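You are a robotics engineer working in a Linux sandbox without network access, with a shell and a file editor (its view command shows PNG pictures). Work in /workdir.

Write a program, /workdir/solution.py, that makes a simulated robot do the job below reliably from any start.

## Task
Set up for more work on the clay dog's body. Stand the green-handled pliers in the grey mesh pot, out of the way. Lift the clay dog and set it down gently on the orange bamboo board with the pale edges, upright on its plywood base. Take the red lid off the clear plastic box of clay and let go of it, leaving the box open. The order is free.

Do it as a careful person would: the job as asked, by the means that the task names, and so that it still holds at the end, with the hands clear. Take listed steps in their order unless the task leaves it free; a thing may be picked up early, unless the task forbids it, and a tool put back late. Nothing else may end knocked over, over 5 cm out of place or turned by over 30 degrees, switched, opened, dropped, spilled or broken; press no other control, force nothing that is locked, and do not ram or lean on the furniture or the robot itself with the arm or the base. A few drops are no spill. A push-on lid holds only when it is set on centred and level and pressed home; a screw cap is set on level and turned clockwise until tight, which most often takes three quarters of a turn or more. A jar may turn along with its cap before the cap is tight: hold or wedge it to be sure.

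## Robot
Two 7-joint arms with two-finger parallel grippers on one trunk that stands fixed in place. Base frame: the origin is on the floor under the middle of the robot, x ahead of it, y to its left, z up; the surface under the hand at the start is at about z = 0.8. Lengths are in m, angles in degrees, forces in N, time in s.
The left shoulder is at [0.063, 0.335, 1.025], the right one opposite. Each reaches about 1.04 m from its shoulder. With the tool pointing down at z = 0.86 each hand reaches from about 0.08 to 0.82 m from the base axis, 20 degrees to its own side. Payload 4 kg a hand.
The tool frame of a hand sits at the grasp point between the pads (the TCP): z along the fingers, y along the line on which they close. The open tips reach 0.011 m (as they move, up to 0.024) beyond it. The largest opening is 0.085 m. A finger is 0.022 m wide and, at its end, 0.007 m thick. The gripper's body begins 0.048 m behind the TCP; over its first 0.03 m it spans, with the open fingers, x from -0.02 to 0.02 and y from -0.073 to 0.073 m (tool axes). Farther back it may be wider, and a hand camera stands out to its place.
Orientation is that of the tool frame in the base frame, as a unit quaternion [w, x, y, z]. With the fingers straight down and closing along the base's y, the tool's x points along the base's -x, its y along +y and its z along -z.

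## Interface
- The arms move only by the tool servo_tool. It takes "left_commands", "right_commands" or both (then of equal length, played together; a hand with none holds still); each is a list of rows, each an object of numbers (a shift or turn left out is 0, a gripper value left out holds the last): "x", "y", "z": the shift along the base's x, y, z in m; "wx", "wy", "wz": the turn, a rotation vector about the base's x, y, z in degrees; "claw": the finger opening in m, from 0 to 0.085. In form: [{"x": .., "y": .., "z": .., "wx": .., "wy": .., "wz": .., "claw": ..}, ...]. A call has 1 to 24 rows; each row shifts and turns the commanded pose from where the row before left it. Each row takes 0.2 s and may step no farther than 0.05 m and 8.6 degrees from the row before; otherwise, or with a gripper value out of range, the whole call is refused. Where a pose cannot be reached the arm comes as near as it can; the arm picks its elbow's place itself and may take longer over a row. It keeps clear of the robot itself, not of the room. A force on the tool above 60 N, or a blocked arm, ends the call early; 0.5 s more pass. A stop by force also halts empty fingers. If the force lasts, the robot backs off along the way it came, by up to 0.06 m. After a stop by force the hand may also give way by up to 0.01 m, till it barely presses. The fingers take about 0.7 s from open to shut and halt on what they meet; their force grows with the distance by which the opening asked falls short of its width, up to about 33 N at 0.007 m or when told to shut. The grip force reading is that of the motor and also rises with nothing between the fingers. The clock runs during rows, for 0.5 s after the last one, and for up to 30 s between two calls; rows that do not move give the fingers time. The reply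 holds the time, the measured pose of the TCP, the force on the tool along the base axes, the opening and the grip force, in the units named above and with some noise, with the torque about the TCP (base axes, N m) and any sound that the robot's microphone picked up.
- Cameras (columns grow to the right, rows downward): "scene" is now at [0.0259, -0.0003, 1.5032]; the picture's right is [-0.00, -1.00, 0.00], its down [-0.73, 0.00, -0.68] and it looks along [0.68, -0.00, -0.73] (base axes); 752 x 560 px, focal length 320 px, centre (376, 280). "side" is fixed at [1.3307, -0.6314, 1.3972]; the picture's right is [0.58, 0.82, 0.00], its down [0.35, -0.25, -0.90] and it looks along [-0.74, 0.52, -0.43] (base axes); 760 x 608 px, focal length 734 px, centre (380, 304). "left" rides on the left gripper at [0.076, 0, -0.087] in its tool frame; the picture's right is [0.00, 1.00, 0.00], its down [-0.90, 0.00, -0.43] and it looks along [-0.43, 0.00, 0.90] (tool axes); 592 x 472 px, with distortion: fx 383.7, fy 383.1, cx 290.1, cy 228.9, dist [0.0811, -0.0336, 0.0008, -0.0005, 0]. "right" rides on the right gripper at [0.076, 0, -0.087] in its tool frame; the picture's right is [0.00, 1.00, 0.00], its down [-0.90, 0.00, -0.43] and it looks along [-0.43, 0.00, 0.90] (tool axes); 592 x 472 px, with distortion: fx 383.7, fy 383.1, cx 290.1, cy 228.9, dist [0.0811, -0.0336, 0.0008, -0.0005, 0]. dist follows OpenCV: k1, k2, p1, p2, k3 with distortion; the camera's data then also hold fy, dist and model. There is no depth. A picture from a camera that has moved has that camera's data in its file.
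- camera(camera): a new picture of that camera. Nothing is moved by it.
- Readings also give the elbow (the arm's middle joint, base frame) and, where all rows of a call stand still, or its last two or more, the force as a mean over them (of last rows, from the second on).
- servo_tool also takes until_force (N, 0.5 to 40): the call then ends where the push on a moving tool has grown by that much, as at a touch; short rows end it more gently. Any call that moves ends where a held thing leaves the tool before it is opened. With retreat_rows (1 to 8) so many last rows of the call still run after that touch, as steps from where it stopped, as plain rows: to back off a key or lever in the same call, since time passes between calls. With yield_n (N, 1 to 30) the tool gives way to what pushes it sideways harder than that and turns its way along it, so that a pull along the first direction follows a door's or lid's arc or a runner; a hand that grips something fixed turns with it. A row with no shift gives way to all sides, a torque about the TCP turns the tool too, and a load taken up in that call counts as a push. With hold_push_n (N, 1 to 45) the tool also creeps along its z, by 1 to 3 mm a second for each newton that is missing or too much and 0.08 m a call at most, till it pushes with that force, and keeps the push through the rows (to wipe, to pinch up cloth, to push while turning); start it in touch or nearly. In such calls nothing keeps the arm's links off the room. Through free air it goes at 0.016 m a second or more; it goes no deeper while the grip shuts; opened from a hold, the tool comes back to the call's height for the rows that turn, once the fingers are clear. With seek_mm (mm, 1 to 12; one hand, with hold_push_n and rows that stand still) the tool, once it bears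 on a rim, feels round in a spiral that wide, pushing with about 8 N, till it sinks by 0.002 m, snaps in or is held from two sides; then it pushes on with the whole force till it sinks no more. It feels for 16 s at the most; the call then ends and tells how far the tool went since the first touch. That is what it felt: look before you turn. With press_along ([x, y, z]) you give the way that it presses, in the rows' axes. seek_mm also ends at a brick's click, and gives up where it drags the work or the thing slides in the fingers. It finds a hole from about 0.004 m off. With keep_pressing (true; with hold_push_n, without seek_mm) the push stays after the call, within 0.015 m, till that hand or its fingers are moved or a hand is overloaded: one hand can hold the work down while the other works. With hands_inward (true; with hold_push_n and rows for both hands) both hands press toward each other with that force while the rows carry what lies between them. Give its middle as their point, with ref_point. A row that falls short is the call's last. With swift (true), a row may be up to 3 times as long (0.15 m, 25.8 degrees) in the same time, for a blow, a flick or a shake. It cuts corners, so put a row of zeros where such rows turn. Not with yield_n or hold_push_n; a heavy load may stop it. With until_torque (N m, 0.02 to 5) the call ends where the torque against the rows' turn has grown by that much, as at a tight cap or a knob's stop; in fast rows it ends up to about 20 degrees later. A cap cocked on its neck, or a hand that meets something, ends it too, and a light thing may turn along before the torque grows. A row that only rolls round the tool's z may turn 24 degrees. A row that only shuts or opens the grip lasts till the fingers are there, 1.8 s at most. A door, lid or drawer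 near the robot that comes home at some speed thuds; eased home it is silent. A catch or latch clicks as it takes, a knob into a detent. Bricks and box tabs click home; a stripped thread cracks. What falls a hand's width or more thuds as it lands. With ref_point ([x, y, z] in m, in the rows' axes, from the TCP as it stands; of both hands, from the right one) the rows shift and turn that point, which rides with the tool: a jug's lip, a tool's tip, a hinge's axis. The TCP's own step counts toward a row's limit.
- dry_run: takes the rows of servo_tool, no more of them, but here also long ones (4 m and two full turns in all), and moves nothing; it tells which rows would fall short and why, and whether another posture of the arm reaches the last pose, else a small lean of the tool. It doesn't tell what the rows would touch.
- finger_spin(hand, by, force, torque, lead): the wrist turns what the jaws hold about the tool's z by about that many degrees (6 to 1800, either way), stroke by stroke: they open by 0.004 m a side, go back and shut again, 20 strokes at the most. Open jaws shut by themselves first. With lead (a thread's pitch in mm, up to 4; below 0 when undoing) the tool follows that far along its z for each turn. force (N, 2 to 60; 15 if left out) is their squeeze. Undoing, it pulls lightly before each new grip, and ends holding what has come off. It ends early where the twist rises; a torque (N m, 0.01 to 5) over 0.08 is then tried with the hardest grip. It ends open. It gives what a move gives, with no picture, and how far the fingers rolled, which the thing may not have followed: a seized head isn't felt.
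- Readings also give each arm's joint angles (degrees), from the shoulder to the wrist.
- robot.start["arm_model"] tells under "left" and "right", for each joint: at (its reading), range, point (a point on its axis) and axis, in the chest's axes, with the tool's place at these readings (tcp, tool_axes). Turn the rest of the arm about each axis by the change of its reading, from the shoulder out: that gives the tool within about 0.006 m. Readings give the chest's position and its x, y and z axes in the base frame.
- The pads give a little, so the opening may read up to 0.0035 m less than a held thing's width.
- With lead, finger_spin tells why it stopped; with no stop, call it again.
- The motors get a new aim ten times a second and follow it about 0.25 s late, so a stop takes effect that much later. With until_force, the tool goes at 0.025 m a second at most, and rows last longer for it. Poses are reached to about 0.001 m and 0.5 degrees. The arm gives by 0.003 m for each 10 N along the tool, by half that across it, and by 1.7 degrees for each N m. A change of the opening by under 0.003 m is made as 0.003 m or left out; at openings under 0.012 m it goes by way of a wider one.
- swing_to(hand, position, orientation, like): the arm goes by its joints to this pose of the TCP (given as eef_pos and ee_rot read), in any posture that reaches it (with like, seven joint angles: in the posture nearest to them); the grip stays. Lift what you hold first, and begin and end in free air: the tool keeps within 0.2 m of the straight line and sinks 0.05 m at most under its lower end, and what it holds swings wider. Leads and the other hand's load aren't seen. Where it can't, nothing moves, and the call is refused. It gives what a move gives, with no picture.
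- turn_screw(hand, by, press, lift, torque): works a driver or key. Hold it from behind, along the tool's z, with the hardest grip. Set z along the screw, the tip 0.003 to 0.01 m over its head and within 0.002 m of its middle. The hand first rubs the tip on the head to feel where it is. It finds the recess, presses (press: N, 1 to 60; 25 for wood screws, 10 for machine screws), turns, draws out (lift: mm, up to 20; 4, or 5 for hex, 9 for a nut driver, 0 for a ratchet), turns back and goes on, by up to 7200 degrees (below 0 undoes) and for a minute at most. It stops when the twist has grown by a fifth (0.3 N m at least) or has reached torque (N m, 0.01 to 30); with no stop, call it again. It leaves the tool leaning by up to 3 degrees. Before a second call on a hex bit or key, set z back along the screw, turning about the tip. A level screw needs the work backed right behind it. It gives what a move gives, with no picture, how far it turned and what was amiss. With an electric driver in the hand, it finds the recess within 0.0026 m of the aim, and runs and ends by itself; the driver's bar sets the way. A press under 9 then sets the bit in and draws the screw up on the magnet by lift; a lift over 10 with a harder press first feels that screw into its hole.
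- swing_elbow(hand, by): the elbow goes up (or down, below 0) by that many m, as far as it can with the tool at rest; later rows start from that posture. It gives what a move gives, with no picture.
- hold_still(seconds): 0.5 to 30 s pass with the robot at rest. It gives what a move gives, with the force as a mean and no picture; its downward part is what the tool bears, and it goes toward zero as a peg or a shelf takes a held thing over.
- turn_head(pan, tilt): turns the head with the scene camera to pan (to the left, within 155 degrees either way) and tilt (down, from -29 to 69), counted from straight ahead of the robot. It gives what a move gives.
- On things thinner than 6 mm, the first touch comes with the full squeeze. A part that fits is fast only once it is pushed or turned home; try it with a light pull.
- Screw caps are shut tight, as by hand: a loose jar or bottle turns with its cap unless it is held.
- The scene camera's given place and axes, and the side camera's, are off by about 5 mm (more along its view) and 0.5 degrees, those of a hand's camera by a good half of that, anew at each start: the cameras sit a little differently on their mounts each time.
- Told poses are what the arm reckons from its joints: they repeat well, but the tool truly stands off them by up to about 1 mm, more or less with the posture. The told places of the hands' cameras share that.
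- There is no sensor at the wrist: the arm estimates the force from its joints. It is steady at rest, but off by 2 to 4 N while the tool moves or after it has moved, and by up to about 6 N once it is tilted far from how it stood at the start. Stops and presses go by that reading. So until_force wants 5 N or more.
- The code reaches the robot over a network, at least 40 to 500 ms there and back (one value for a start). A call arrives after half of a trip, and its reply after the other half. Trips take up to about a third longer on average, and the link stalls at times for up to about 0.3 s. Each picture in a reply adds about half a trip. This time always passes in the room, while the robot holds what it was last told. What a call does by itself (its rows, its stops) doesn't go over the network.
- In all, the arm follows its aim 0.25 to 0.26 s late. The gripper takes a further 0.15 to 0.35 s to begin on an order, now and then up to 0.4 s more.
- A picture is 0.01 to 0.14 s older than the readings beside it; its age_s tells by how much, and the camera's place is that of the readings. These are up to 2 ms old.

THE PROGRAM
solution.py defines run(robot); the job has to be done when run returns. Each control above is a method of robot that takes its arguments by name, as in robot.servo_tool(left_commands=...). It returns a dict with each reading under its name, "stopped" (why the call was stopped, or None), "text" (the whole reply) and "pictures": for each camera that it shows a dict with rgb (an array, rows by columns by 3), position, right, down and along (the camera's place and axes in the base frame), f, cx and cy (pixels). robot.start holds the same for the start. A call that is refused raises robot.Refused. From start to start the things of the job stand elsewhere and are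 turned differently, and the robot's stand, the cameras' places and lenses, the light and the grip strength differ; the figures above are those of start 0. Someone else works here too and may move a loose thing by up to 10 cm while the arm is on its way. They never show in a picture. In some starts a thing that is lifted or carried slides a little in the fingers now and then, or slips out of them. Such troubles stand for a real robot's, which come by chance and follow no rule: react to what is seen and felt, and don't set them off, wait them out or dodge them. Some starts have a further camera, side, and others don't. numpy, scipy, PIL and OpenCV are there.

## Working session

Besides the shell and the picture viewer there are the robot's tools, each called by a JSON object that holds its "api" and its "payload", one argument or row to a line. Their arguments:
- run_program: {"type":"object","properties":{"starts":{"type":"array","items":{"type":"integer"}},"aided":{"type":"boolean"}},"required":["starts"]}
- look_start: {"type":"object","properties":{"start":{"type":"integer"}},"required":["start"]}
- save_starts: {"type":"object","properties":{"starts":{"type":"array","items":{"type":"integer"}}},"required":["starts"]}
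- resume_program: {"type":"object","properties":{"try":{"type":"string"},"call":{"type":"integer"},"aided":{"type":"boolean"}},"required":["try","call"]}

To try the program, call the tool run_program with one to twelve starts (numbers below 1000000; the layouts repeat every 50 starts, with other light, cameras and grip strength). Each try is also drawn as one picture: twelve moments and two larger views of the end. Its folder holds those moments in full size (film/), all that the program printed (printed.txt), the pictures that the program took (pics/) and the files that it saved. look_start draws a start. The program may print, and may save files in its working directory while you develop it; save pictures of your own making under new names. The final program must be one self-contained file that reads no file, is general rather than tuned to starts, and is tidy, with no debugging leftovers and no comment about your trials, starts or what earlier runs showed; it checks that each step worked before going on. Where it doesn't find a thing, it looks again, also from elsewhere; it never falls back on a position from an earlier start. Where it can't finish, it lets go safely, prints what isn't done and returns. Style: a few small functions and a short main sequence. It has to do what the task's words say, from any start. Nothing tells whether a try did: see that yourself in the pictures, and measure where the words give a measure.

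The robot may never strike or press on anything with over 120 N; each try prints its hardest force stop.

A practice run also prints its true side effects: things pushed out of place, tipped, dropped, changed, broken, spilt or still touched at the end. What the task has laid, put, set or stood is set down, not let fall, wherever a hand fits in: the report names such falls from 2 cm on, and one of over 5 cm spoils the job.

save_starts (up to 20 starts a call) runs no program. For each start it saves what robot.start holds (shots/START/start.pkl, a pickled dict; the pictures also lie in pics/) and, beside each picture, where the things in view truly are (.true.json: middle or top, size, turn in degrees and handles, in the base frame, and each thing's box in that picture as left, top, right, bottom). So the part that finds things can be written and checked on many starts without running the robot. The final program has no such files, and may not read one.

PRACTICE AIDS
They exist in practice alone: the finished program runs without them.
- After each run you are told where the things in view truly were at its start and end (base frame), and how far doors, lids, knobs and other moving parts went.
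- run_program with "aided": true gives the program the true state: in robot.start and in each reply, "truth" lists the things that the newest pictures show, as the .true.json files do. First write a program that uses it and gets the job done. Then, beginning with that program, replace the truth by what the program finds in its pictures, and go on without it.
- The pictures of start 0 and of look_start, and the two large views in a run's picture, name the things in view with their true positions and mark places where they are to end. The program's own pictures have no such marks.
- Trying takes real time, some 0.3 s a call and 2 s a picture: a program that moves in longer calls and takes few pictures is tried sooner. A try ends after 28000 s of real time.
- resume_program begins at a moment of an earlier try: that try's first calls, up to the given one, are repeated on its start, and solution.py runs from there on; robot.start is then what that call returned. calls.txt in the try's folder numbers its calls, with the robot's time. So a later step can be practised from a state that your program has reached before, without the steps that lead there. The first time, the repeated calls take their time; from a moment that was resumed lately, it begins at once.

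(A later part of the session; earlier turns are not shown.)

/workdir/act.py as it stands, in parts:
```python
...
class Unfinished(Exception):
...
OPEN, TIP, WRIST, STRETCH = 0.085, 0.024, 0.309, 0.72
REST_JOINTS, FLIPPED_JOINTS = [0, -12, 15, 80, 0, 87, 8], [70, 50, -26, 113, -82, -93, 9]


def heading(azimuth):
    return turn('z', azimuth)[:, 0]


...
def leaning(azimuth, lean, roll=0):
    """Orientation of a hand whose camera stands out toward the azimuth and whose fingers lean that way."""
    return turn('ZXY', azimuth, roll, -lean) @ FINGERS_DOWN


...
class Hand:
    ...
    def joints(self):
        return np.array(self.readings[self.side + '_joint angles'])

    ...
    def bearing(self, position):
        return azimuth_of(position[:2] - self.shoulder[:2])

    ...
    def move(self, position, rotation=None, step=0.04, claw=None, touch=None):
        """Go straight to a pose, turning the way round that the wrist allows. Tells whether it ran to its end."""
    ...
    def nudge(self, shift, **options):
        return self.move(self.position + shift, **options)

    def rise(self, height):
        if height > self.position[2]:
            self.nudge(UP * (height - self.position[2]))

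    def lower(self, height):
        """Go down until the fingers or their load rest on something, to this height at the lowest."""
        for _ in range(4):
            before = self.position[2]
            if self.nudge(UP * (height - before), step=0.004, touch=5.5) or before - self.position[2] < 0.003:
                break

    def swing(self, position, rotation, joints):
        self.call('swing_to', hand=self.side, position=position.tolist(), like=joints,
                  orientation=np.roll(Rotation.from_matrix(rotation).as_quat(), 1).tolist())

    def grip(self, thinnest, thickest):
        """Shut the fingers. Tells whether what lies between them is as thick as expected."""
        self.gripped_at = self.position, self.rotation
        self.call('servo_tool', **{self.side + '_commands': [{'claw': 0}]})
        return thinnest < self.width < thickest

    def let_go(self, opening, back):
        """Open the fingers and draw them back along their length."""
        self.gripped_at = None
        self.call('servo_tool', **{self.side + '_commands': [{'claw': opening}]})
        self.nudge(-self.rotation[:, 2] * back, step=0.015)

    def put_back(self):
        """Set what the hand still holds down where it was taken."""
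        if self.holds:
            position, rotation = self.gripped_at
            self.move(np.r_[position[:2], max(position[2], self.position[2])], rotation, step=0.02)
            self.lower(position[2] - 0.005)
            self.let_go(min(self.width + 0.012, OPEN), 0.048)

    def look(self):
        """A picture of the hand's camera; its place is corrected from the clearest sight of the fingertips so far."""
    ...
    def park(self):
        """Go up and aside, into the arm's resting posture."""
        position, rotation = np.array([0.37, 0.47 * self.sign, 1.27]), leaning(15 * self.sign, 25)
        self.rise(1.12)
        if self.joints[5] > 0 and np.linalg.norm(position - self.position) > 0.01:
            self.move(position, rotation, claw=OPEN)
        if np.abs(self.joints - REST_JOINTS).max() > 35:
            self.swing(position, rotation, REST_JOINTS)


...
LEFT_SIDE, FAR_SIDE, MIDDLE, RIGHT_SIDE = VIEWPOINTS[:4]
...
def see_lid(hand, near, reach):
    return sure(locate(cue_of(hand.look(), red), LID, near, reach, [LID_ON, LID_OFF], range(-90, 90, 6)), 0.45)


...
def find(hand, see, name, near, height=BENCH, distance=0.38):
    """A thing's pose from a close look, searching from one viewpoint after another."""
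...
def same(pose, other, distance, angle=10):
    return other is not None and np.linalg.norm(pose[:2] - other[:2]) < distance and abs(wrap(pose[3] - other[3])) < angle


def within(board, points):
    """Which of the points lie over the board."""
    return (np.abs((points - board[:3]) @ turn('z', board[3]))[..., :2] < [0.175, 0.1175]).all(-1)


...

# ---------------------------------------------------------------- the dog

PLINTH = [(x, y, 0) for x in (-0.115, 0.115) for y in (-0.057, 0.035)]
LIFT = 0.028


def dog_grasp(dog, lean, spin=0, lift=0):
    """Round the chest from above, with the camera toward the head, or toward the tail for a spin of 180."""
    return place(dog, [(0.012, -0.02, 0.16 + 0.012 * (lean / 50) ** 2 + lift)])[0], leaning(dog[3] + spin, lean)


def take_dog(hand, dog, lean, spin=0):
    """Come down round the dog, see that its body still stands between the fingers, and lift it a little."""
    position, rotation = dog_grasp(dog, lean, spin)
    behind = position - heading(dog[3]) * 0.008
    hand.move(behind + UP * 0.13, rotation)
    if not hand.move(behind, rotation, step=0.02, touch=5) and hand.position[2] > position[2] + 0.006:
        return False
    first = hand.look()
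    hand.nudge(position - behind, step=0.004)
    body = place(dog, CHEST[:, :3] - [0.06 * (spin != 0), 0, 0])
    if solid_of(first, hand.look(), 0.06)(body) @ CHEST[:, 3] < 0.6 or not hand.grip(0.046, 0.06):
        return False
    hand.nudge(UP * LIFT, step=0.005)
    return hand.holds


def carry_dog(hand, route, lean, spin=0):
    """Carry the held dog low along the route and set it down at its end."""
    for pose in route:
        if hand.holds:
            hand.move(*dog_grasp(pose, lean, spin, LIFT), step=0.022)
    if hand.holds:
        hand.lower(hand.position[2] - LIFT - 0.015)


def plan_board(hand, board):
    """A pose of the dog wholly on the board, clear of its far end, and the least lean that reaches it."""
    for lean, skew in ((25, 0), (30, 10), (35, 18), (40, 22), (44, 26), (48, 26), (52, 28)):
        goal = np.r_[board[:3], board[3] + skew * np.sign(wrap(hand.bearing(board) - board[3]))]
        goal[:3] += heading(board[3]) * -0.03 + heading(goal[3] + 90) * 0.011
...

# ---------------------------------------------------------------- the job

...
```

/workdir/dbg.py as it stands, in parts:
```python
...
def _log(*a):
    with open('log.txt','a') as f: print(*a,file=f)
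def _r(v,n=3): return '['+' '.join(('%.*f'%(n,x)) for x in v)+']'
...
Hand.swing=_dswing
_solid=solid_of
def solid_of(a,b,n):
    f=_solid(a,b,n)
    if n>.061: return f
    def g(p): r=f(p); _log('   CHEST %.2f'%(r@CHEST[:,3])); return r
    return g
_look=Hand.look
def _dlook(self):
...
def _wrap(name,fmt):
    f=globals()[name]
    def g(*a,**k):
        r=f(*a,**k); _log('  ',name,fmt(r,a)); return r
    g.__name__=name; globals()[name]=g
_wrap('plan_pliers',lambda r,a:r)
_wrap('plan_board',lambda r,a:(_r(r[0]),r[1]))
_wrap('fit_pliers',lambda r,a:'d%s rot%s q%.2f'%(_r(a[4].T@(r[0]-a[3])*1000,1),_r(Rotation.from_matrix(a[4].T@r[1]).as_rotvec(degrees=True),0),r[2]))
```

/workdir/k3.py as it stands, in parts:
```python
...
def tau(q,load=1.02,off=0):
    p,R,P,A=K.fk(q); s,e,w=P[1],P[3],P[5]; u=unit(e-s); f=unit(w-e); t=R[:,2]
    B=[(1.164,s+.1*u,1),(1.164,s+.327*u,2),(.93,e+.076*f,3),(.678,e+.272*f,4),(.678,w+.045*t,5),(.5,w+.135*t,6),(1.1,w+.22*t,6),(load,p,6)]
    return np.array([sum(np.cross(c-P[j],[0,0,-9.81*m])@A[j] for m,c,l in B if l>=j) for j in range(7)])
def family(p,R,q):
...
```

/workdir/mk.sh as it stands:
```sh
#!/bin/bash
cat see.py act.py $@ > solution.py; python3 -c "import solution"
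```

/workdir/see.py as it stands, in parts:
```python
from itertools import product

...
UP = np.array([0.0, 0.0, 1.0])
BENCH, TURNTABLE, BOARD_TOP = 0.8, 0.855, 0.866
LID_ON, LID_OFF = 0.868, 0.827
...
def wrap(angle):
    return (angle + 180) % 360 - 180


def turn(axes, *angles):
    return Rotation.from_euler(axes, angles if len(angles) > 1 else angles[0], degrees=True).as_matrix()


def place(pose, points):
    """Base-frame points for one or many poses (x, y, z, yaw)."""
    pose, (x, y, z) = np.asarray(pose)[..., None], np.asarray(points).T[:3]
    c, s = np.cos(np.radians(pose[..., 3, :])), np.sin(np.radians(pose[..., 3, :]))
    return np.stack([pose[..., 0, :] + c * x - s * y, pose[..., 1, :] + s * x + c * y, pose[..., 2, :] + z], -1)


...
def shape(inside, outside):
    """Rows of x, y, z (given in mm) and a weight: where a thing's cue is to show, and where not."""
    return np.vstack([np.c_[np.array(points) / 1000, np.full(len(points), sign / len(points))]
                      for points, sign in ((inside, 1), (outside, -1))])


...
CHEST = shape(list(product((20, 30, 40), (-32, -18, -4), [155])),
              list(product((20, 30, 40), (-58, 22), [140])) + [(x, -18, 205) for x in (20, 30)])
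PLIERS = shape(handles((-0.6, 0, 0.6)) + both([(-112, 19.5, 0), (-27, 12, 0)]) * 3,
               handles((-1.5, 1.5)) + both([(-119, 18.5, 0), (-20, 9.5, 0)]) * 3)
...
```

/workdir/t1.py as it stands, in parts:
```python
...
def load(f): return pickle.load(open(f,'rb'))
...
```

```bash
cd /workdir; cat x1.py; cat k3.py; cat k5.py; cat t5.py; cat vp.py; ls runs | tail -20
```

```text
def run(robot):
    readings=dict(robot.start); h=Hand(robot,'left',readings); _N[0]=91
    dog=np.array([0.503,-0.251,0.800,316]); board=np.array([.938,.052,.866,21])   # pretend the farthest board: only hover there
    def el(n): _log(n,_state(h),'elbow',_r(h.readings['left_elbow'],2))
    h.swing(h.position,h.rotation,(h.joints+[25,0,35,0,0,0,0]).tolist()); el('preset')
    lean=56; p,R=dog_grasp(dog,lean)
    h.move(p+UP*.13,R); el('hover'); h.move(p-UP*.012,R,step=.02,touch=5); el('down'); h.nudge(UP*.002); h.grip(.04,.06)
    up=h.position[2]-p[2]
    h.nudge(UP*.095,step=.01); el('up')
    goal=np.r_[board[:3]+turn('z',21)@[-.037,.035,0],6]
    h.move(*dog_grasp(goal-[.18,.17,0,0],lean,lift=LIFT+up),step=.022); el('half')
    h.call('swing_elbow',hand='left',by=-0.15); el('swung')
    for k in (.5,.25,.1,0):
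        h.move(*dog_grasp(goal-np.array([.18,.17,0,0])*k,lean,lift=LIFT+up+.01),step=.022); el('go')
    h.call('hold_still',seconds=2); el('still')
    h.nudge(UP*.015,step=.005); el('rise')
    h.nudge(heading(-17)*.015,step=.005); el('further')
    h.nudge(heading(-17)*.015,step=.005); el('further')
import pickle,numpy as np,lib
from t5 import *
S=pickle.load(open('shots/6/start.pkl','rb')); K=lib.Kin(S,'left')
def tau(q,load=1.02,off=0):
    p,R,P,A=K.fk(q); s,e,w=P[1],P[3],P[5]; u=unit(e-s); f=unit(w-e); t=R[:,2]
    B=[(1.164,s+.1*u,1),(1.164,s+.327*u,2),(.93,e+.076*f,3),(.678,e+.272*f,4),(.678,w+.045*t,5),(.5,w+.135*t,6),(1.1,w+.22*t,6),(load,p,6)]
    return np.array([sum(np.cross(c-P[j],[0,0,-9.81*m])@A[j] for m,c,l in B if l>=j) for j in range(7)])
def family(p,R,q):
    q=K.ik(p,R,np.radians(q)); out=[]
    if q is None: return out
    for sg in (1,-1):
        x=q.copy(); prev=None
        for i in range(150):
            p0,R0,P,A=K.fk(x); J=np.vstack([np.cross(A,p0-P).T,.3*A.T]); n=np.linalg.svd(J)[2][-1]
            n=n*(np.sign(n@prev) if prev is not None else sg); prev=n
            x=K.ik(p,R,x+.05*n)
            if x is None: break
            out.append((sg*(i+1),x.copy()))
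    return [x for _,x in sorted(out+[(0,q)],key=lambda a:a[0])]
if __name__=='__main__':
    for n,q in (('ok',[26,50,-2,47,27,40,-35]),('ok',[24,51,-12,38,32,57,-37]),('ok',[47,50,-6,42,40,59,-56]),('ok',[46,48,8,49,30,47,-52]),('sag',[13,53,-8,44,23,38,-22]),('sag',[22,58,-13,32,31,53,-30]),('sag',[14,55,-10,42,15,32,-10])):
        print(n,np.round(tau(np.radians(q)),1))
    b=np.array([.938,.052,.866,21])
    def show(name,p,R):
        F=family(p,R,[20,45,0,50,20,40,-30]); print(name,np.round(p,3),len(F))
        last=None
        for x in F:
            e=K.fk(x)[2][3]
            if e[2]>1.0 and (last is None or np.linalg.norm(e-last)>.09): last=e; print('   q',np.round(np.degrees(x)).astype(int),'elbow',np.round(e,2),'tau',np.round(tau(x)[1:6]).astype(int))
    g=np.r_[b[:3]+heading(21)*-.04+heading(85)*.011,-5]
    show('top48',*dog_grasp(g,48,lift=.025))
    for hd,tilt in ((45,10),(35,25)):
        g=np.r_[b[:3]+heading(21)*-.035+heading(hd+90)*.011,hd]
        R=leaning(hd-90,90-tilt)@turn('z',90); show('side %d %d'%(hd,tilt),place(g,[(0,-.02,.175)])[0],R)
from k3 import *
sh=np.array([.063,.335,1.025])
PL=[(x,y,0) for x in(-.12,.12) for y in(-.062,.04)]
def goal(b,hd,m=.01):
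    c=(place([0,0,0,hd-b[3]],PL))[:,:2]
    o=np.array([-.175+m-c[:,0].min(),.1175-m-c[:,1].max(),0])
    return np.r_[b[:3]+turn('z',b[3])@o,hd],o
def sg(g,tilt,lift): return place(g,[(.008,-.017,.152+lift)])[0],leaning(g[3]+90,90-tilt)@turn('z',-90)
b=np.array([.938,.052,.866,21])
for hd in (211,221,231):
    for tilt in (5,15):
        g,o=goal(b,hd); p,R=sg(g,tilt,.028); F=family(p,R,[0,60,0,50,85,-55,-150]) or family(p,R,[-8,66,-25,50,105,-45,-150]) or family(p,R,[10,55,0,55,70,-35,-140]); print(hd,tilt,np.round(o[:2],3),np.round(p,3))
        for q3 in (0,-30,-55)*bool(F):
            x=min(F,key=lambda x:abs(np.degrees(x[2])-q3)); print('    ',np.round(np.degrees(x)).astype(int),np.round(K.fk(x)[2][3],2),np.round(tau(x)[1:6],1))
for st in ((.45,-.15),(.55,-.25)):
    p,R=sg(np.array([*st,.8,225]),15,0)
    for d in (0,.08):
        x=K.ik(p-R[:,2]*d,R,np.radians([50,30,0,110,0,-45,-90])); print(st,None if x is None else (np.round(np.degrees(x)),np.round(K.fk(x)[2][[3,5]],2).tolist()))
import pickle,sys,cv2,numpy as np
exec(open('see.py').read()); exec(open('act.py').read())
def L(f): return pickle.load(open(f,'rb'))
def hp(r,h): return np.array(r[h+'_eef_pos']), Rotation.from_quat(np.roll(r[h+'_ee_rot'],-1)).as_matrix()
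def px(P,X):
    K,d=lens(P); q=(np.asarray(X)-P['position'])@axes(P).T
    return cv2.projectPoints(q.reshape(-1,1,3),np.zeros(3),np.zeros(3),K,d)[0][:,0]
def draw(P,sets,sc=2,box=None):
    im=cv2.resize((255*(P['rgb'][:,:,::-1]/255.)**.7).astype(np.uint8),None,fx=sc,fy=sc,interpolation=cv2.INTER_CUBIC)
    for X,c in sets:
        for u,v in px(P,X): cv2.circle(im,(int((u+.5)*sc),int((v+.5)*sc)),1,c,-1)
    return im if box is None else im[box[1]*sc:box[3]*sc,box[0]*sc:box[2]*sc]
if __name__=='__main__':
    d='runs/016_start9/'
    Pw,T,r,_=L(d+'034_insert_pliers.pkl'); Ph,_,_,_=L(d+'035_insert_pliers.pkl')
    print(T['long-nosed pliers'])
    p,R=hp(r,'left'); held=leaning(180,0,-24).T
    spot=handle_spot(-1); g=np.array([0,0,TIP-.012])
    M=np.vstack([PLIERS[PLIERS[:,3]>0,:3],np.outer(np.linspace(-.3,1,14),NOSE)])
    X0=p+R@g+(M-spot)@(R@held).T
    at,A,q=fit_pliers([Pw,Ph],spot,p+R@g,R@held,[0.006,0.002,0.006,6,20,4]); X1=at+(M-spot)@A.T
    a=draw(Pw,[(X0,(255,255,0)),(X1,(0,0,255))],3,(200,0,400,340)); b=draw(Ph,[(X0,(255,255,0)),(X1,(0,0,255))],3,(220,132,480,472))
    c=cv2.resize((green(*cv2.GaussianBlur(Pw['rgb'].astype(np.float32),(0,0),.8).transpose(2,0,1))*255).astype(np.uint8)[0:340,200:400],None,fx=3,fy=3)
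    cv2.imwrite('view/a.png',np.hstack([a,b,cv2.cvtColor(c,8)]))
import sys,pickle,cv2,numpy as np
# vp.py out cols scale pkls...
out,cols,sc=sys.argv[1],int(sys.argv[2]),float(sys.argv[3])
ims=[]
for f in sys.argv[4:]:
    P=pickle.load(open(f,'rb'))[0]
    im=cv2.resize(P['rgb'][:,:,::-1].copy(),None,fx=sc,fy=sc,interpolation=cv2.INTER_AREA if sc<1 else cv2.INTER_CUBIC)
    cv2.putText(im,f.split('/')[-1][:18],(4,14),0,.45,(255,255,0),1); ims.append(im)
while len(ims)%cols: ims.append(np.zeros_like(ims[0]))
cv2.imwrite(out,np.vstack([np.hstack(ims[i:i+cols]) for i in range(0,len(ims),cols)]))
010_start10
010_start11
010_start18
011_start13
012_start13
013_start13
014_start13
015_start1
015_start2
015_start3
015_start4
015_start5
015_start7
016_start0
016_start9
017_start6
017_start7
017_start9
018_start9
019_start6
```

View /workdir/start0/pics/000_side.png

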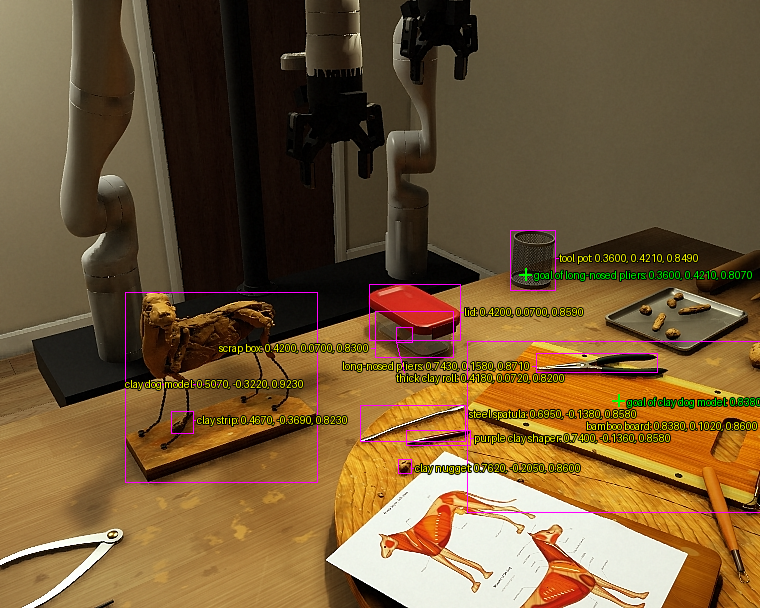

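```bash
cd /workdir && cat > k6.py <<'E'
from k3 import *
import json,glob
def sg(g,tilt,lift): return place(g,[(.008,-.017,.152+lift)])[0],leaning(g[3]+90,90-tilt)@turn('z',-90)
def show(n,p,R,q0):
    F=family(p,R,q0); print(n,np.round(p,3),len(F))
    for q3 in (0,-30,-55)*bool(F):
        x=min(F,key=lambda x:abs(np.degrees(x[2])-q3)); print('    ',np.round(np.degrees(x)).astype(int),np.round(K.fk(x)[2][3],2),np.round(tau(x)[1:6],1))
for st in ((.45,-.27),(.55,-.27)):
    p,R=sg(np.array([*st,.8,226]),12,0)
    for d,h in ((0,0),(.07,0),(.07,.1),(.07,.22)):
        show((st,d,h),p-R[:,2]*d+UP*h,R,[50,30,0,110,0,-45,-90])
b=np.array([.938,.052,.866,21]); g=np.r_[place(b,[(-.025,-.008,0)])[0],226]
show('goal',*sg(g,12,.028),[0,60,0,50,85,-55,-150])
b=np.array([.838,.152,.866,21]); g=np.r_[place(b,[(-.025,-.008,0)])[0],226]
show('goal near',*sg(g,12,.028),[0,60,0,50,85,-55,-150])
p,R=sg(g,12,0); show('near back',p-R[:,2]*.12+UP*.2,R,[0,60,0,50,85,-55,-150])
T=json.load(open(glob.glob('shots/0/pics/*scene.true.json')[0])); T=T if isinstance(T,list) else T.get('things')
for t in T: print(t['name'],t.get('centre') or t.get('top'),t.get('size'))
E
python3 k6.py
```

```text
((0.45, -0.27), 0, 0) [ 0.432 -0.264  0.952] 301
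     [ 68  47   1 113 -27 -60 -81] [0.18 0.05 1.31] [28.4 -1.5 10.  -0.8  6.2]
     [ 48  52 -29 113 -28 -70 -61] [0.28 0.09 1.29] [28.3  4.5  9.3 -2.9  5.5]
     [ 34  64 -55 112 -24 -80 -39] [0.38 0.13 1.21] [27.2 10.   6.7 -4.8  4. ]
((0.45, -0.27), 0.07, 0) [ 0.383 -0.216  0.967] 301
     [ 73  42   1 125 -30 -66 -84] [0.15 0.06 1.34] [25.2 -1.7  8.4 -0.6  6.3]
     [ 50  47 -31 124 -32 -78 -64] [0.26 0.1  1.31] [25.4  3.8  7.7 -2.7  5.7]
     [ 36  59 -55 124 -28 -89 -45] [0.35 0.12 1.25] [24.6  8.4  5.9 -4.4  4.5]
((0.45, -0.27), 0.07, 0.1) [ 0.383 -0.216  1.067] 301
     [ 73  27   1 122 -36 -51 -72] [0.12 0.15 1.4 ] [23.4 -1.1 12.1 -1.5  6. ]
     [ 50  31 -31 121 -40 -61 -58] [0.2  0.17 1.39] [23.5  2.8 11.5 -3.   5.3]
     [ 35  40 -55 121 -41 -72 -44] [0.28 0.19 1.35] [22.6  6.5 10.2 -4.3  4.4]
((0.45, -0.27), 0.07, 0.22) [ 0.383 -0.216  1.187] 301
     [ 73  13   0 112 -54 -35 -48] [0.09 0.24 1.43] [21.6 -0.6 15.8 -2.4  4.6]
     [ 48  16 -30 112 -57 -42 -40] [0.14 0.25 1.43] [21.4  1.6 15.4 -3.2  4. ]
     [ 30  22 -55 111 -58 -51 -32] [0.2  0.26 1.42] [19.6  4.3 14.6 -4.2  3.3]
((0.55, -0.27), 0, 0) [ 0.532 -0.264  0.952] 301
     [ 56  50   0 104 -15 -52 -83] [0.24 0.07 1.3 ] [30.9 -0.5 11.8 -0.6  6.2]
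     [ 38  54 -29 103 -18 -58 -59] [0.33 0.13 1.27] [30.4  5.9 10.8 -2.7  5.4]
     [ 24  66 -55 103 -17 -65 -35] [0.41 0.18 1.2 ] [29.  11.5  7.7 -4.7  3.6]
((0.55, -0.27), 0.07, 0) [ 0.483 -0.216  0.967] 301
     [ 58  44  -1 117 -17 -60 -84] [0.22 0.09 1.33] [27.6 -0.5 10.2 -0.6  6.3]
     [ 38  49 -30 116 -20 -66 -62] [0.31 0.14 1.3 ] [27.2  5.3  9.4 -2.7  5.6]
     [ 23  61 -56 116 -19 -74 -39] [0.4  0.19 1.23] [25.9 10.6  6.9 -4.7  4. ]
((0.55, -0.27), 0.07, 0.1) [ 0.483 -0.216  1.067] 301
     [ 58  30   0 115 -21 -44 -78] [0.18 0.15 1.39] [26.1 -0.4 13.4 -0.9  6.2]
     [ 37  34 -30 114 -28 -51 -58] [0.25 0.19 1.37] [25.6  4.1 12.8 -2.6  5.4]
     [ 22  44 -55 113 -31 -60 -40] [0.33 0.23 1.33] [24.2  8.5 11.1 -4.2  4. ]
((0.55, -0.27), 0.07, 0.22) [ 0.483 -0.216  1.187] 301
     [ 59  18   0 105 -35 -25 -61] [0.13 0.22 1.42] [24.5 -0.3 16.7 -1.3  5.5]
     [ 36  21 -30 105 -44 -32 -44] [0.18 0.25 1.42] [23.8  2.7 16.3 -2.4  4.4]
     [ 20  29 -56 104 -49 -42 -29] [0.25 0.27 1.4 ] [21.9  6.3 15.1 -3.7  3.1]
goal [0.9   0.042 1.046] 301
     [   7   56   -1   62   73  -38 -149] [0.41 0.29 1.26] [37.1  3.8 16.2  3.3  3.2]
     [  -6   60  -31   61   90  -23 -145] [0.42 0.37 1.24] [35.7  9.5 14.8  2.   3.6]
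     [ -13   67  -55   61  121  -10 -156] [0.43 0.43 1.19] [34.5 13.6 11.1  1.   2.5]
goal near [0.8   0.142 1.046] 301
     [  -3   44   -1   89   67  -50 -133] [0.35 0.35 1.33] [31.   3.8 13.6  3.3  4.6]
     [ -20   49  -30   88   74  -34 -124] [0.35 0.44 1.31] [28.9  9.5 12.9  2.   5.2]
     [ -31   58  -55   88   78  -18 -114] [0.36 0.52 1.25] [26.9 14.2 10.6  0.8  5.7]
near back [0.715 0.223 1.243] 301
     [ -14   22    0   89   91  -55 -164] [0.21 0.37 1.42] [24.5  2.2 15.3  5.   1.8]
     [ -33   24  -29   88  100  -45 -165] [0.2  0.43 1.41] [21.8  5.3 15.6  4.3  1.6]
     [ -48   31  -55   87  115  -33 -171] [0.2  0.49 1.39] [19.   8.9 15.3  3.4  1. ]
long-nosed pliers [0.743, 0.158, 0.871] [0.186, 0.038, 0.011]
tool pot [0.36, 0.421, 0.849] [0.08, 0.08, 0.098]
clay dog model [0.507, -0.322, 0.923] [0.127, 0.241, 0.246]
bamboo board [0.838, 0.102, 0.86] [0.235, 0.35, 0.011]
scrap box [0.42, 0.07, 0.83] [0.162, 0.09, 0.061]
lid [0.42, 0.07, 0.859] [0.17, 0.098, 0.017]
thick clay roll [0.418, 0.072, 0.82] None
steel spatula [0.695, -0.138, 0.858] [0.16, 0.008, 0.006]
purple clay shaper [0.74, -0.136, 0.858] [0.085, 0.007, 0.007]
clay strip [0.467, -0.369, 0.823] None
clay nugget [0.762, -0.205, 0.86] None
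```

```bash
cd /workdir && cat > k7.py <<'E'
from k3 import *
PL=[(x,y,0) for x in(-.12,.12) for y in(-.062,.04)]
def goal(b,hd,m=.012):
    c=(place([0,0,0,hd-b[3]],PL))[:,:2]
    o=np.array([-.175+m-c[:,0].min(),.1175-m-c[:,1].max(),0])
    return np.r_[b[:3]+turn('z',b[3])@o,hd],o
def sg(g,tilt,lift,sk=0): return place(g,[(.008,-.017,.152+lift)])[0],leaning(g[3]+90+sk,90-tilt)@turn('z',-90)
for b in (np.array([.938,.052,.866,21]),np.array([.838,.152,.866,21])):
  for hd in (211,218,226):
    for tilt in (4,12):
        g,o=goal(b,hd); p,R=sg(g,tilt,.028); F=family(p,R,[0,60,0,50,85,-55,-150]) or family(p,R,[-8,66,-25,50,105,-45,-150]) or family(p,R,[10,55,0,55,70,-35,-140]); s='%d %d %s'%(hd,tilt,np.round(o[:2],3))
        for q3 in (0,-35)*bool(F):
            x=min(F,key=lambda x:abs(np.degrees(x[2])-q3)); s+='  %s %.1f'%(np.round(np.degrees(x)).astype(int),tau(x)[1])
        print(s)
E
python3 k7.py
```

```text
211 4 [-0.034  0.024]  [   0   65    1   51   79  -61 -153] 37.4  [ -13   69  -35   50  109  -45 -154] 35.8
211 12 [-0.034  0.024]  [   0   62    0   49   91  -57 -163] 37.3  [ -12   66  -35   48  124  -43 -169] 35.8
218 4 [-0.03   0.011]  [   2   61    0   59   70  -54 -145] 37.1  [ -11   66  -35   58   95  -36 -141] 35.4
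218 12 [-0.03   0.011]  [   3   59    0   57   84  -48 -157] 37.0  [ -11   63  -35   56  113  -32 -160] 35.4
226 4 [-0.028 -0.001]  [   6   58   -1   66   58  -46 -134] 36.8  [  -9   64  -35   66   71  -29 -120] 35.1
226 12 [-0.028 -0.001]  [   6   55   -1   64   72  -38 -148] 36.7  [  -8   60  -35   63   91  -21 -142] 35.1
211 4 [-0.034  0.024]  [ -11   53    0   78   80  -72 -138] 31.8  [ -28   59  -35   77  100  -52 -137] 29.3
211 12 [-0.034  0.024]  [ -10   50    0   76   88  -66 -146] 31.6  [ -28   55  -35   75  110  -47 -149] 29.2
218 4 [-0.03   0.011]  [  -8   50    0   85   70  -66 -131] 31.4  [ -27   57  -35   84   86  -45 -126] 28.7
218 12 [-0.03   0.011]  [  -7   47    0   83   79  -59 -140] 31.2  [ -26   52  -35   82   97  -38 -139] 28.6
226 4 [-0.028 -0.001]  [  -3   48    1   92   57  -61 -123] 31.1  [ -24   54  -35   91   65  -41 -109] 28.4
226 12 [-0.028 -0.001]  [  -4   44   -1   90   67  -51 -132] 30.7  [ -23   49  -35   89   74  -32 -122] 28.2
```

```bash
cd /workdir && cp act.py act_v2.py && cp see.py see_v2.py && python3 - <<'E'
s=open('act.py').read()
a=s.index('# ---------------------------------------------------------------- the dog')
new='''# ---------------------------------------------------------------- the dog

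PLINTH = [(x, y, 0) for x in (-0.108, 0.108) for y in (-0.05, 0.028)]
LIFT, FACING = 0.028, 205


def still_there(hand, dog, part):
    """Whether a stereo look from where the hand is shows this part of the dog in its place."""
    step = heading(dog[3]) * 0.008
    hand.nudge(-step, step=0.004)
    first = hand.look()
    hand.nudge(step, step=0.004)
    return solid_of(first, hand.look(), 0.05)(place(dog, part)) @ part[:, 3] > 0.6


def take_by_chest(hand, dog):
    """Come down round the dog's chest, with the camera toward its tail wherever the wrist turns that far."""
    toward_tail = abs(wrap(dog[3] - hand.bearing(dog))) > 35
    position = place(dog, [(0.012, -0.02, 0.16)])[0]
    hand.move(position + UP * 0.13, leaning(dog[3] + 180, 0) if toward_tail else leaning(dog[3], 25))
    if not hand.move(position, step=0.02, touch=5) and hand.position[2] > position[2] + 0.006:
        return False
    return still_there(hand, dog, CHEST - [0.06 * toward_tail, 0, 0, 0]) and hand.grip(0.046, 0.06)


def take_by_flank(hand, dog):
    """Take the dog from its right side, by back and belly. With the elbow out, the shoulder bears it far away."""
    position, rotation = place(dog, [(0.008, -0.017, 0.151)])[0], leaning(dog[3] + 90, 82) @ turn('z', -90)
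    beside = position - rotation[:, 2] * 0.07
    hand.swing(beside + UP * 0.24, rotation, ELBOW_OUT_JOINTS)
    hand.move(beside, rotation, step=0.03)
    return (still_there(hand, dog, FLANK) and hand.move(position, rotation, step=0.005, touch=6)
            and still_there(hand, dog, FLANK) and hand.grip(0.054, 0.072))


def carry_dog(hand, dog, route):
    """Lift the held dog, carry it low along the route and set it down at its end."""
    position, rotation = hand.gripped_at
    for pose in [dog, *route]:
        spin = turn('z', pose[3] - dog[3])
        if hand.holds:
            hand.move(pose[:3] + spin @ (position - dog[:3]) + UP * LIFT, spin @ rotation, step=0.005 if pose is dog else 0.022)
    if hand.holds:
        hand.lower(hand.position[2] - LIFT - 0.015)


def stage_dog(hand, dog, stage):
    if take_by_chest(hand, dog):
        carry_dog(hand, dog, [np.r_[stage[:2], dog[2:]], np.r_[stage[:2], dog[2], stage[3]], stage])


def board_dog(hand, dog, board):
    goal = np.r_[place(board, [(-0.026, -0.005, 0)])[0], board[3] + FACING]
    if take_by_flank(hand, dog):
        carry_dog(hand, dog, [np.r_[dog[:2], BOARD_TOP, dog[3]], goal])


def move_dog(left, right):
    """The right hand stands the dog near the turntable, head to the robot; from there the left reaches the board."""
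    board = find(left, see_board, 'board', FAR_SIDE, BOARD_TOP)
    left.park()
    stage = np.array([board[0] - 0.388, -0.27, BENCH, board[3] + FACING])
    hand, near = right, np.r_[RIGHT_SIDE, BENCH + 0.17]
    for _ in range(12):
        dog = find(hand, see_dog, 'dog', near, near[2], 0.3)
        if dog[2] == BOARD_TOP and within(board, place(dog, PLINTH)).all():
            return
        if hand is (left if dog[2] > BENCH or same(stage, dog, 0.08, 20) else right):
            board_dog(left, dog, board) if hand is left else stage_dog(right, dog, stage)
            near, arrived = hand.position, hand is right and hand.holds
            hand.let_go(OPEN, 0.11)
            if hand is left:
                hand.park()
            if not arrived:
                continue
        else:
            near = dog[:3] + UP * 0.17
        hand.park()
        hand = right if hand is left else left
    raise Unfinished('the dog does not stay in the fingers')


# ---------------------------------------------------------------- the lid

@contextmanager
def box_held(hand, box):
    """Hold the box by its near end, under the lid, and leave it again by the same way. Tells whether it is held."""
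    rotation = leaning(box[3], 70)
    trail = [place(box, [(-0.071, 0, 0.22)])[0]]
    hand.move(np.array([0.38, -0.15, 1.2]), leaning(20, 40))
    hand.swing(trail[0], rotation, FLIPPED_JOINTS)

    def advance(back, above, **options):
        trail.append(place(np.r_[box[:2], BENCH, box[3]], [(-back, 0, 0.0185 + above)])[0])
        return hand.move(trail[-1], rotation, **options)
    try:
        advance(0.101, 0.08)
        box = see_lid(hand, box, 0.1)
        yield (box is not None and advance(0.101, 0.02, touch=6) and same(box, see_lid(hand, box, 0.05), 0.04, 6)
               and advance(0.076, 0.002, touch=6) and advance(0.056, 0, touch=6) and hand.grip(0.07, 0.083))
    finally:
        hand.let_go(OPEN, 0)
        for position in trail[-2::-1]:
            hand.move(position, rotation, step=0.01 if position[2] < LID_ON else 0.04)
        hand.swing(np.array([0.38, -0.15, 1.2]), leaning(20, 40), REST_JOINTS)


def pinch_lid(hand, lid):
    """Pinch the raised rim of the lid's right side, away from the pot."""
    rim, rotation = place(lid, [(-0.035, -0.043, TIP)])[0], leaning(lid[3], -10)
    hand.move(rim + [0.05, 0, 0.18], rotation, claw=0.03)
    hand.move(rim + UP * 0.025, rotation)
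    hand.lower(rim[2] - 0.015)
    hand.nudge(UP * 0.0008)
    return hand.grip(0.008, 0.017)


def remove_lid(hand, holder, lid):
    """Pull the lid off the held box and lay it beside it. Tells whether it lies there."""
    box, width = lid, holder.width
    for _ in range(5):
        lid = find(hand, see_lid, 'lid', lid)
        if lid[2] == LID_OFF:
            return True
        if pinch_lid(hand, lid):
            hand.nudge(UP * 0.035, step=0.002)
            if holder.width < width - 0.003:
                hand.put_back()
                return False
        if hand.holds:
            hand.nudge(np.r_[box[:2] - lid[:2] + [0.02, -0.15], 0], step=0.03)
        if hand.holds:
            hand.nudge(UP * (LID_OFF + TIP + 0.015 - hand.position[2]), step=0.02)
            hand.lower(LID_OFF + TIP - 0.02)
        hand.let_go(0.03, 0.08)
    return False


def open_box(left, right):
    lid = MIDDLE
    for _ in range(4):
        lid = find(left, see_lid, 'lid', lid)
        if lid[2] == LID_OFF:
            return
        left.park()
        with box_held(right, lid) as held:
            done = held and remove_lid(left, right, lid)
            left.park()
        right.park()
        if done:
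            return
    raise Unfinished('the lid does not come off')


'''
b=s.index('# ---------------------------------------------------------------- the job')
s=s[:a]+new+s[b:]
s=s.replace("[70, 50, -26, 113, -82, -93, 9]","[70, 50, -26, 113, -82, -93, 9]\nELBOW_OUT_JOINTS = [35, 20, -40, 110, -50, -38, -38]")
s=s.replace("""        self.rise(1.12)
        if self.joints[5] > 0""","""        self.rise(1.12 if self.joints[5] > 0 else 1.22)
        if self.joints[5] > 0""")
open('act.py','w').write(s)
s=open('see.py').read()
s=s.replace("from itertools import product","from contextlib import contextmanager\nfrom itertools import product")
s=s.replace("PLIERS = shape(","FLANK = shape(list(product((-45, -35, -25, -15), (-36, -32), [145])),\n              list(product((-45, -35, -25, -15), (-56, -62), [120])) + [(x, -30, 205) for x in (-40, -20)])\nPLIERS = shape(")
open('see.py','w').write(s)
s=open('dbg.py').read()
a=s.index('_solid=solid_of'); b=s.index('_look=Hand.look')
s=s[:a]+'''_solid=solid_of
def solid_of(a,b,n):
    f=_solid(a,b,n)
    if n>.061: return f
    def g(p): r=f(p); _log('   THERE %.2f'%(r@(CHEST if len(r)==len(CHEST) else FLANK)[:,3])); return r
    return g
'''+s[b:]
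s=s.replace("_wrap('plan_board',lambda r,a:(_r(r[0]),r[1]))\n","")
open('dbg.py','w').write(s)
E
./mk.sh dbg.py; python3 -c "
import solution as s; print(len(s.CHEST),len(s.FLANK))"
```

```text
17 18
```

{"api": "run_program", "payload": {
  "starts": [13],
  "aided": true
}}

```text
start 13: the program ran to its end; ended at 382 s after 178 calls; force stops 0; side effects: none; picture: runs/020_start13/film.png
truly, at the start (base frame, m): long-nosed pliers middle [0.843, 0.108, 0.871], turned -121.0 degrees; tool pot middle [0.428, 0.345, 0.849], turned -103.0 degrees; clay dog model middle [0.599, -0.475, 0.923], turned -3.0 degrees; bamboo board middle [0.938, 0.052, 0.86], turned -69.0 degrees; scrap box middle [0.52, 0.02, 0.83], turned 0.0 degrees; lid middle [0.52, 0.02, 0.859], turned 0.0 degrees; thick clay roll middle [0.518, 0.022, 0.82]; clay strip middle [0.64, -0.429, 0.823]
truly, at the end (base frame, m): long-nosed pliers middle [0.847, 0.112, 0.871], turned -122.0 degrees; tool pot middle [0.428, 0.345, 0.849], turned -103.0 degrees; clay dog model middle [0.913, 0.033, 0.988], turned 140.0 degrees; bamboo board middle [0.94, 0.054, 0.86], turned -70.0 degrees; scrap box middle [0.521, 0.019, 0.83], turned 0.0 degrees
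truly, parts that move: pliers arm turns from 0 (shut) to 32 (open) degrees: 0 at the start, 0 to 0 on the way, 0 at the end; plywood turntable turns from 0 (shut) to 360 (open) degrees: 0 at the start, -1.1 to 0 on the way, -1.1 at the end; calipers leg turns from -10 (shut) to 70 (open) degrees: 0 at the start, 0 to 0 on the way, 0 at the end; right bench drawer slides from 0 (shut) to 360 (open) mm: 0 at the start, 0 to 0 on the way, 0 at the end; middle bench drawer slides from 0 (shut) to 360 (open) mm: 0 at the start, 0 to 0 on the way, 0 at the end
Not done: pliers in the pot (the pliers lie out of reach)
```

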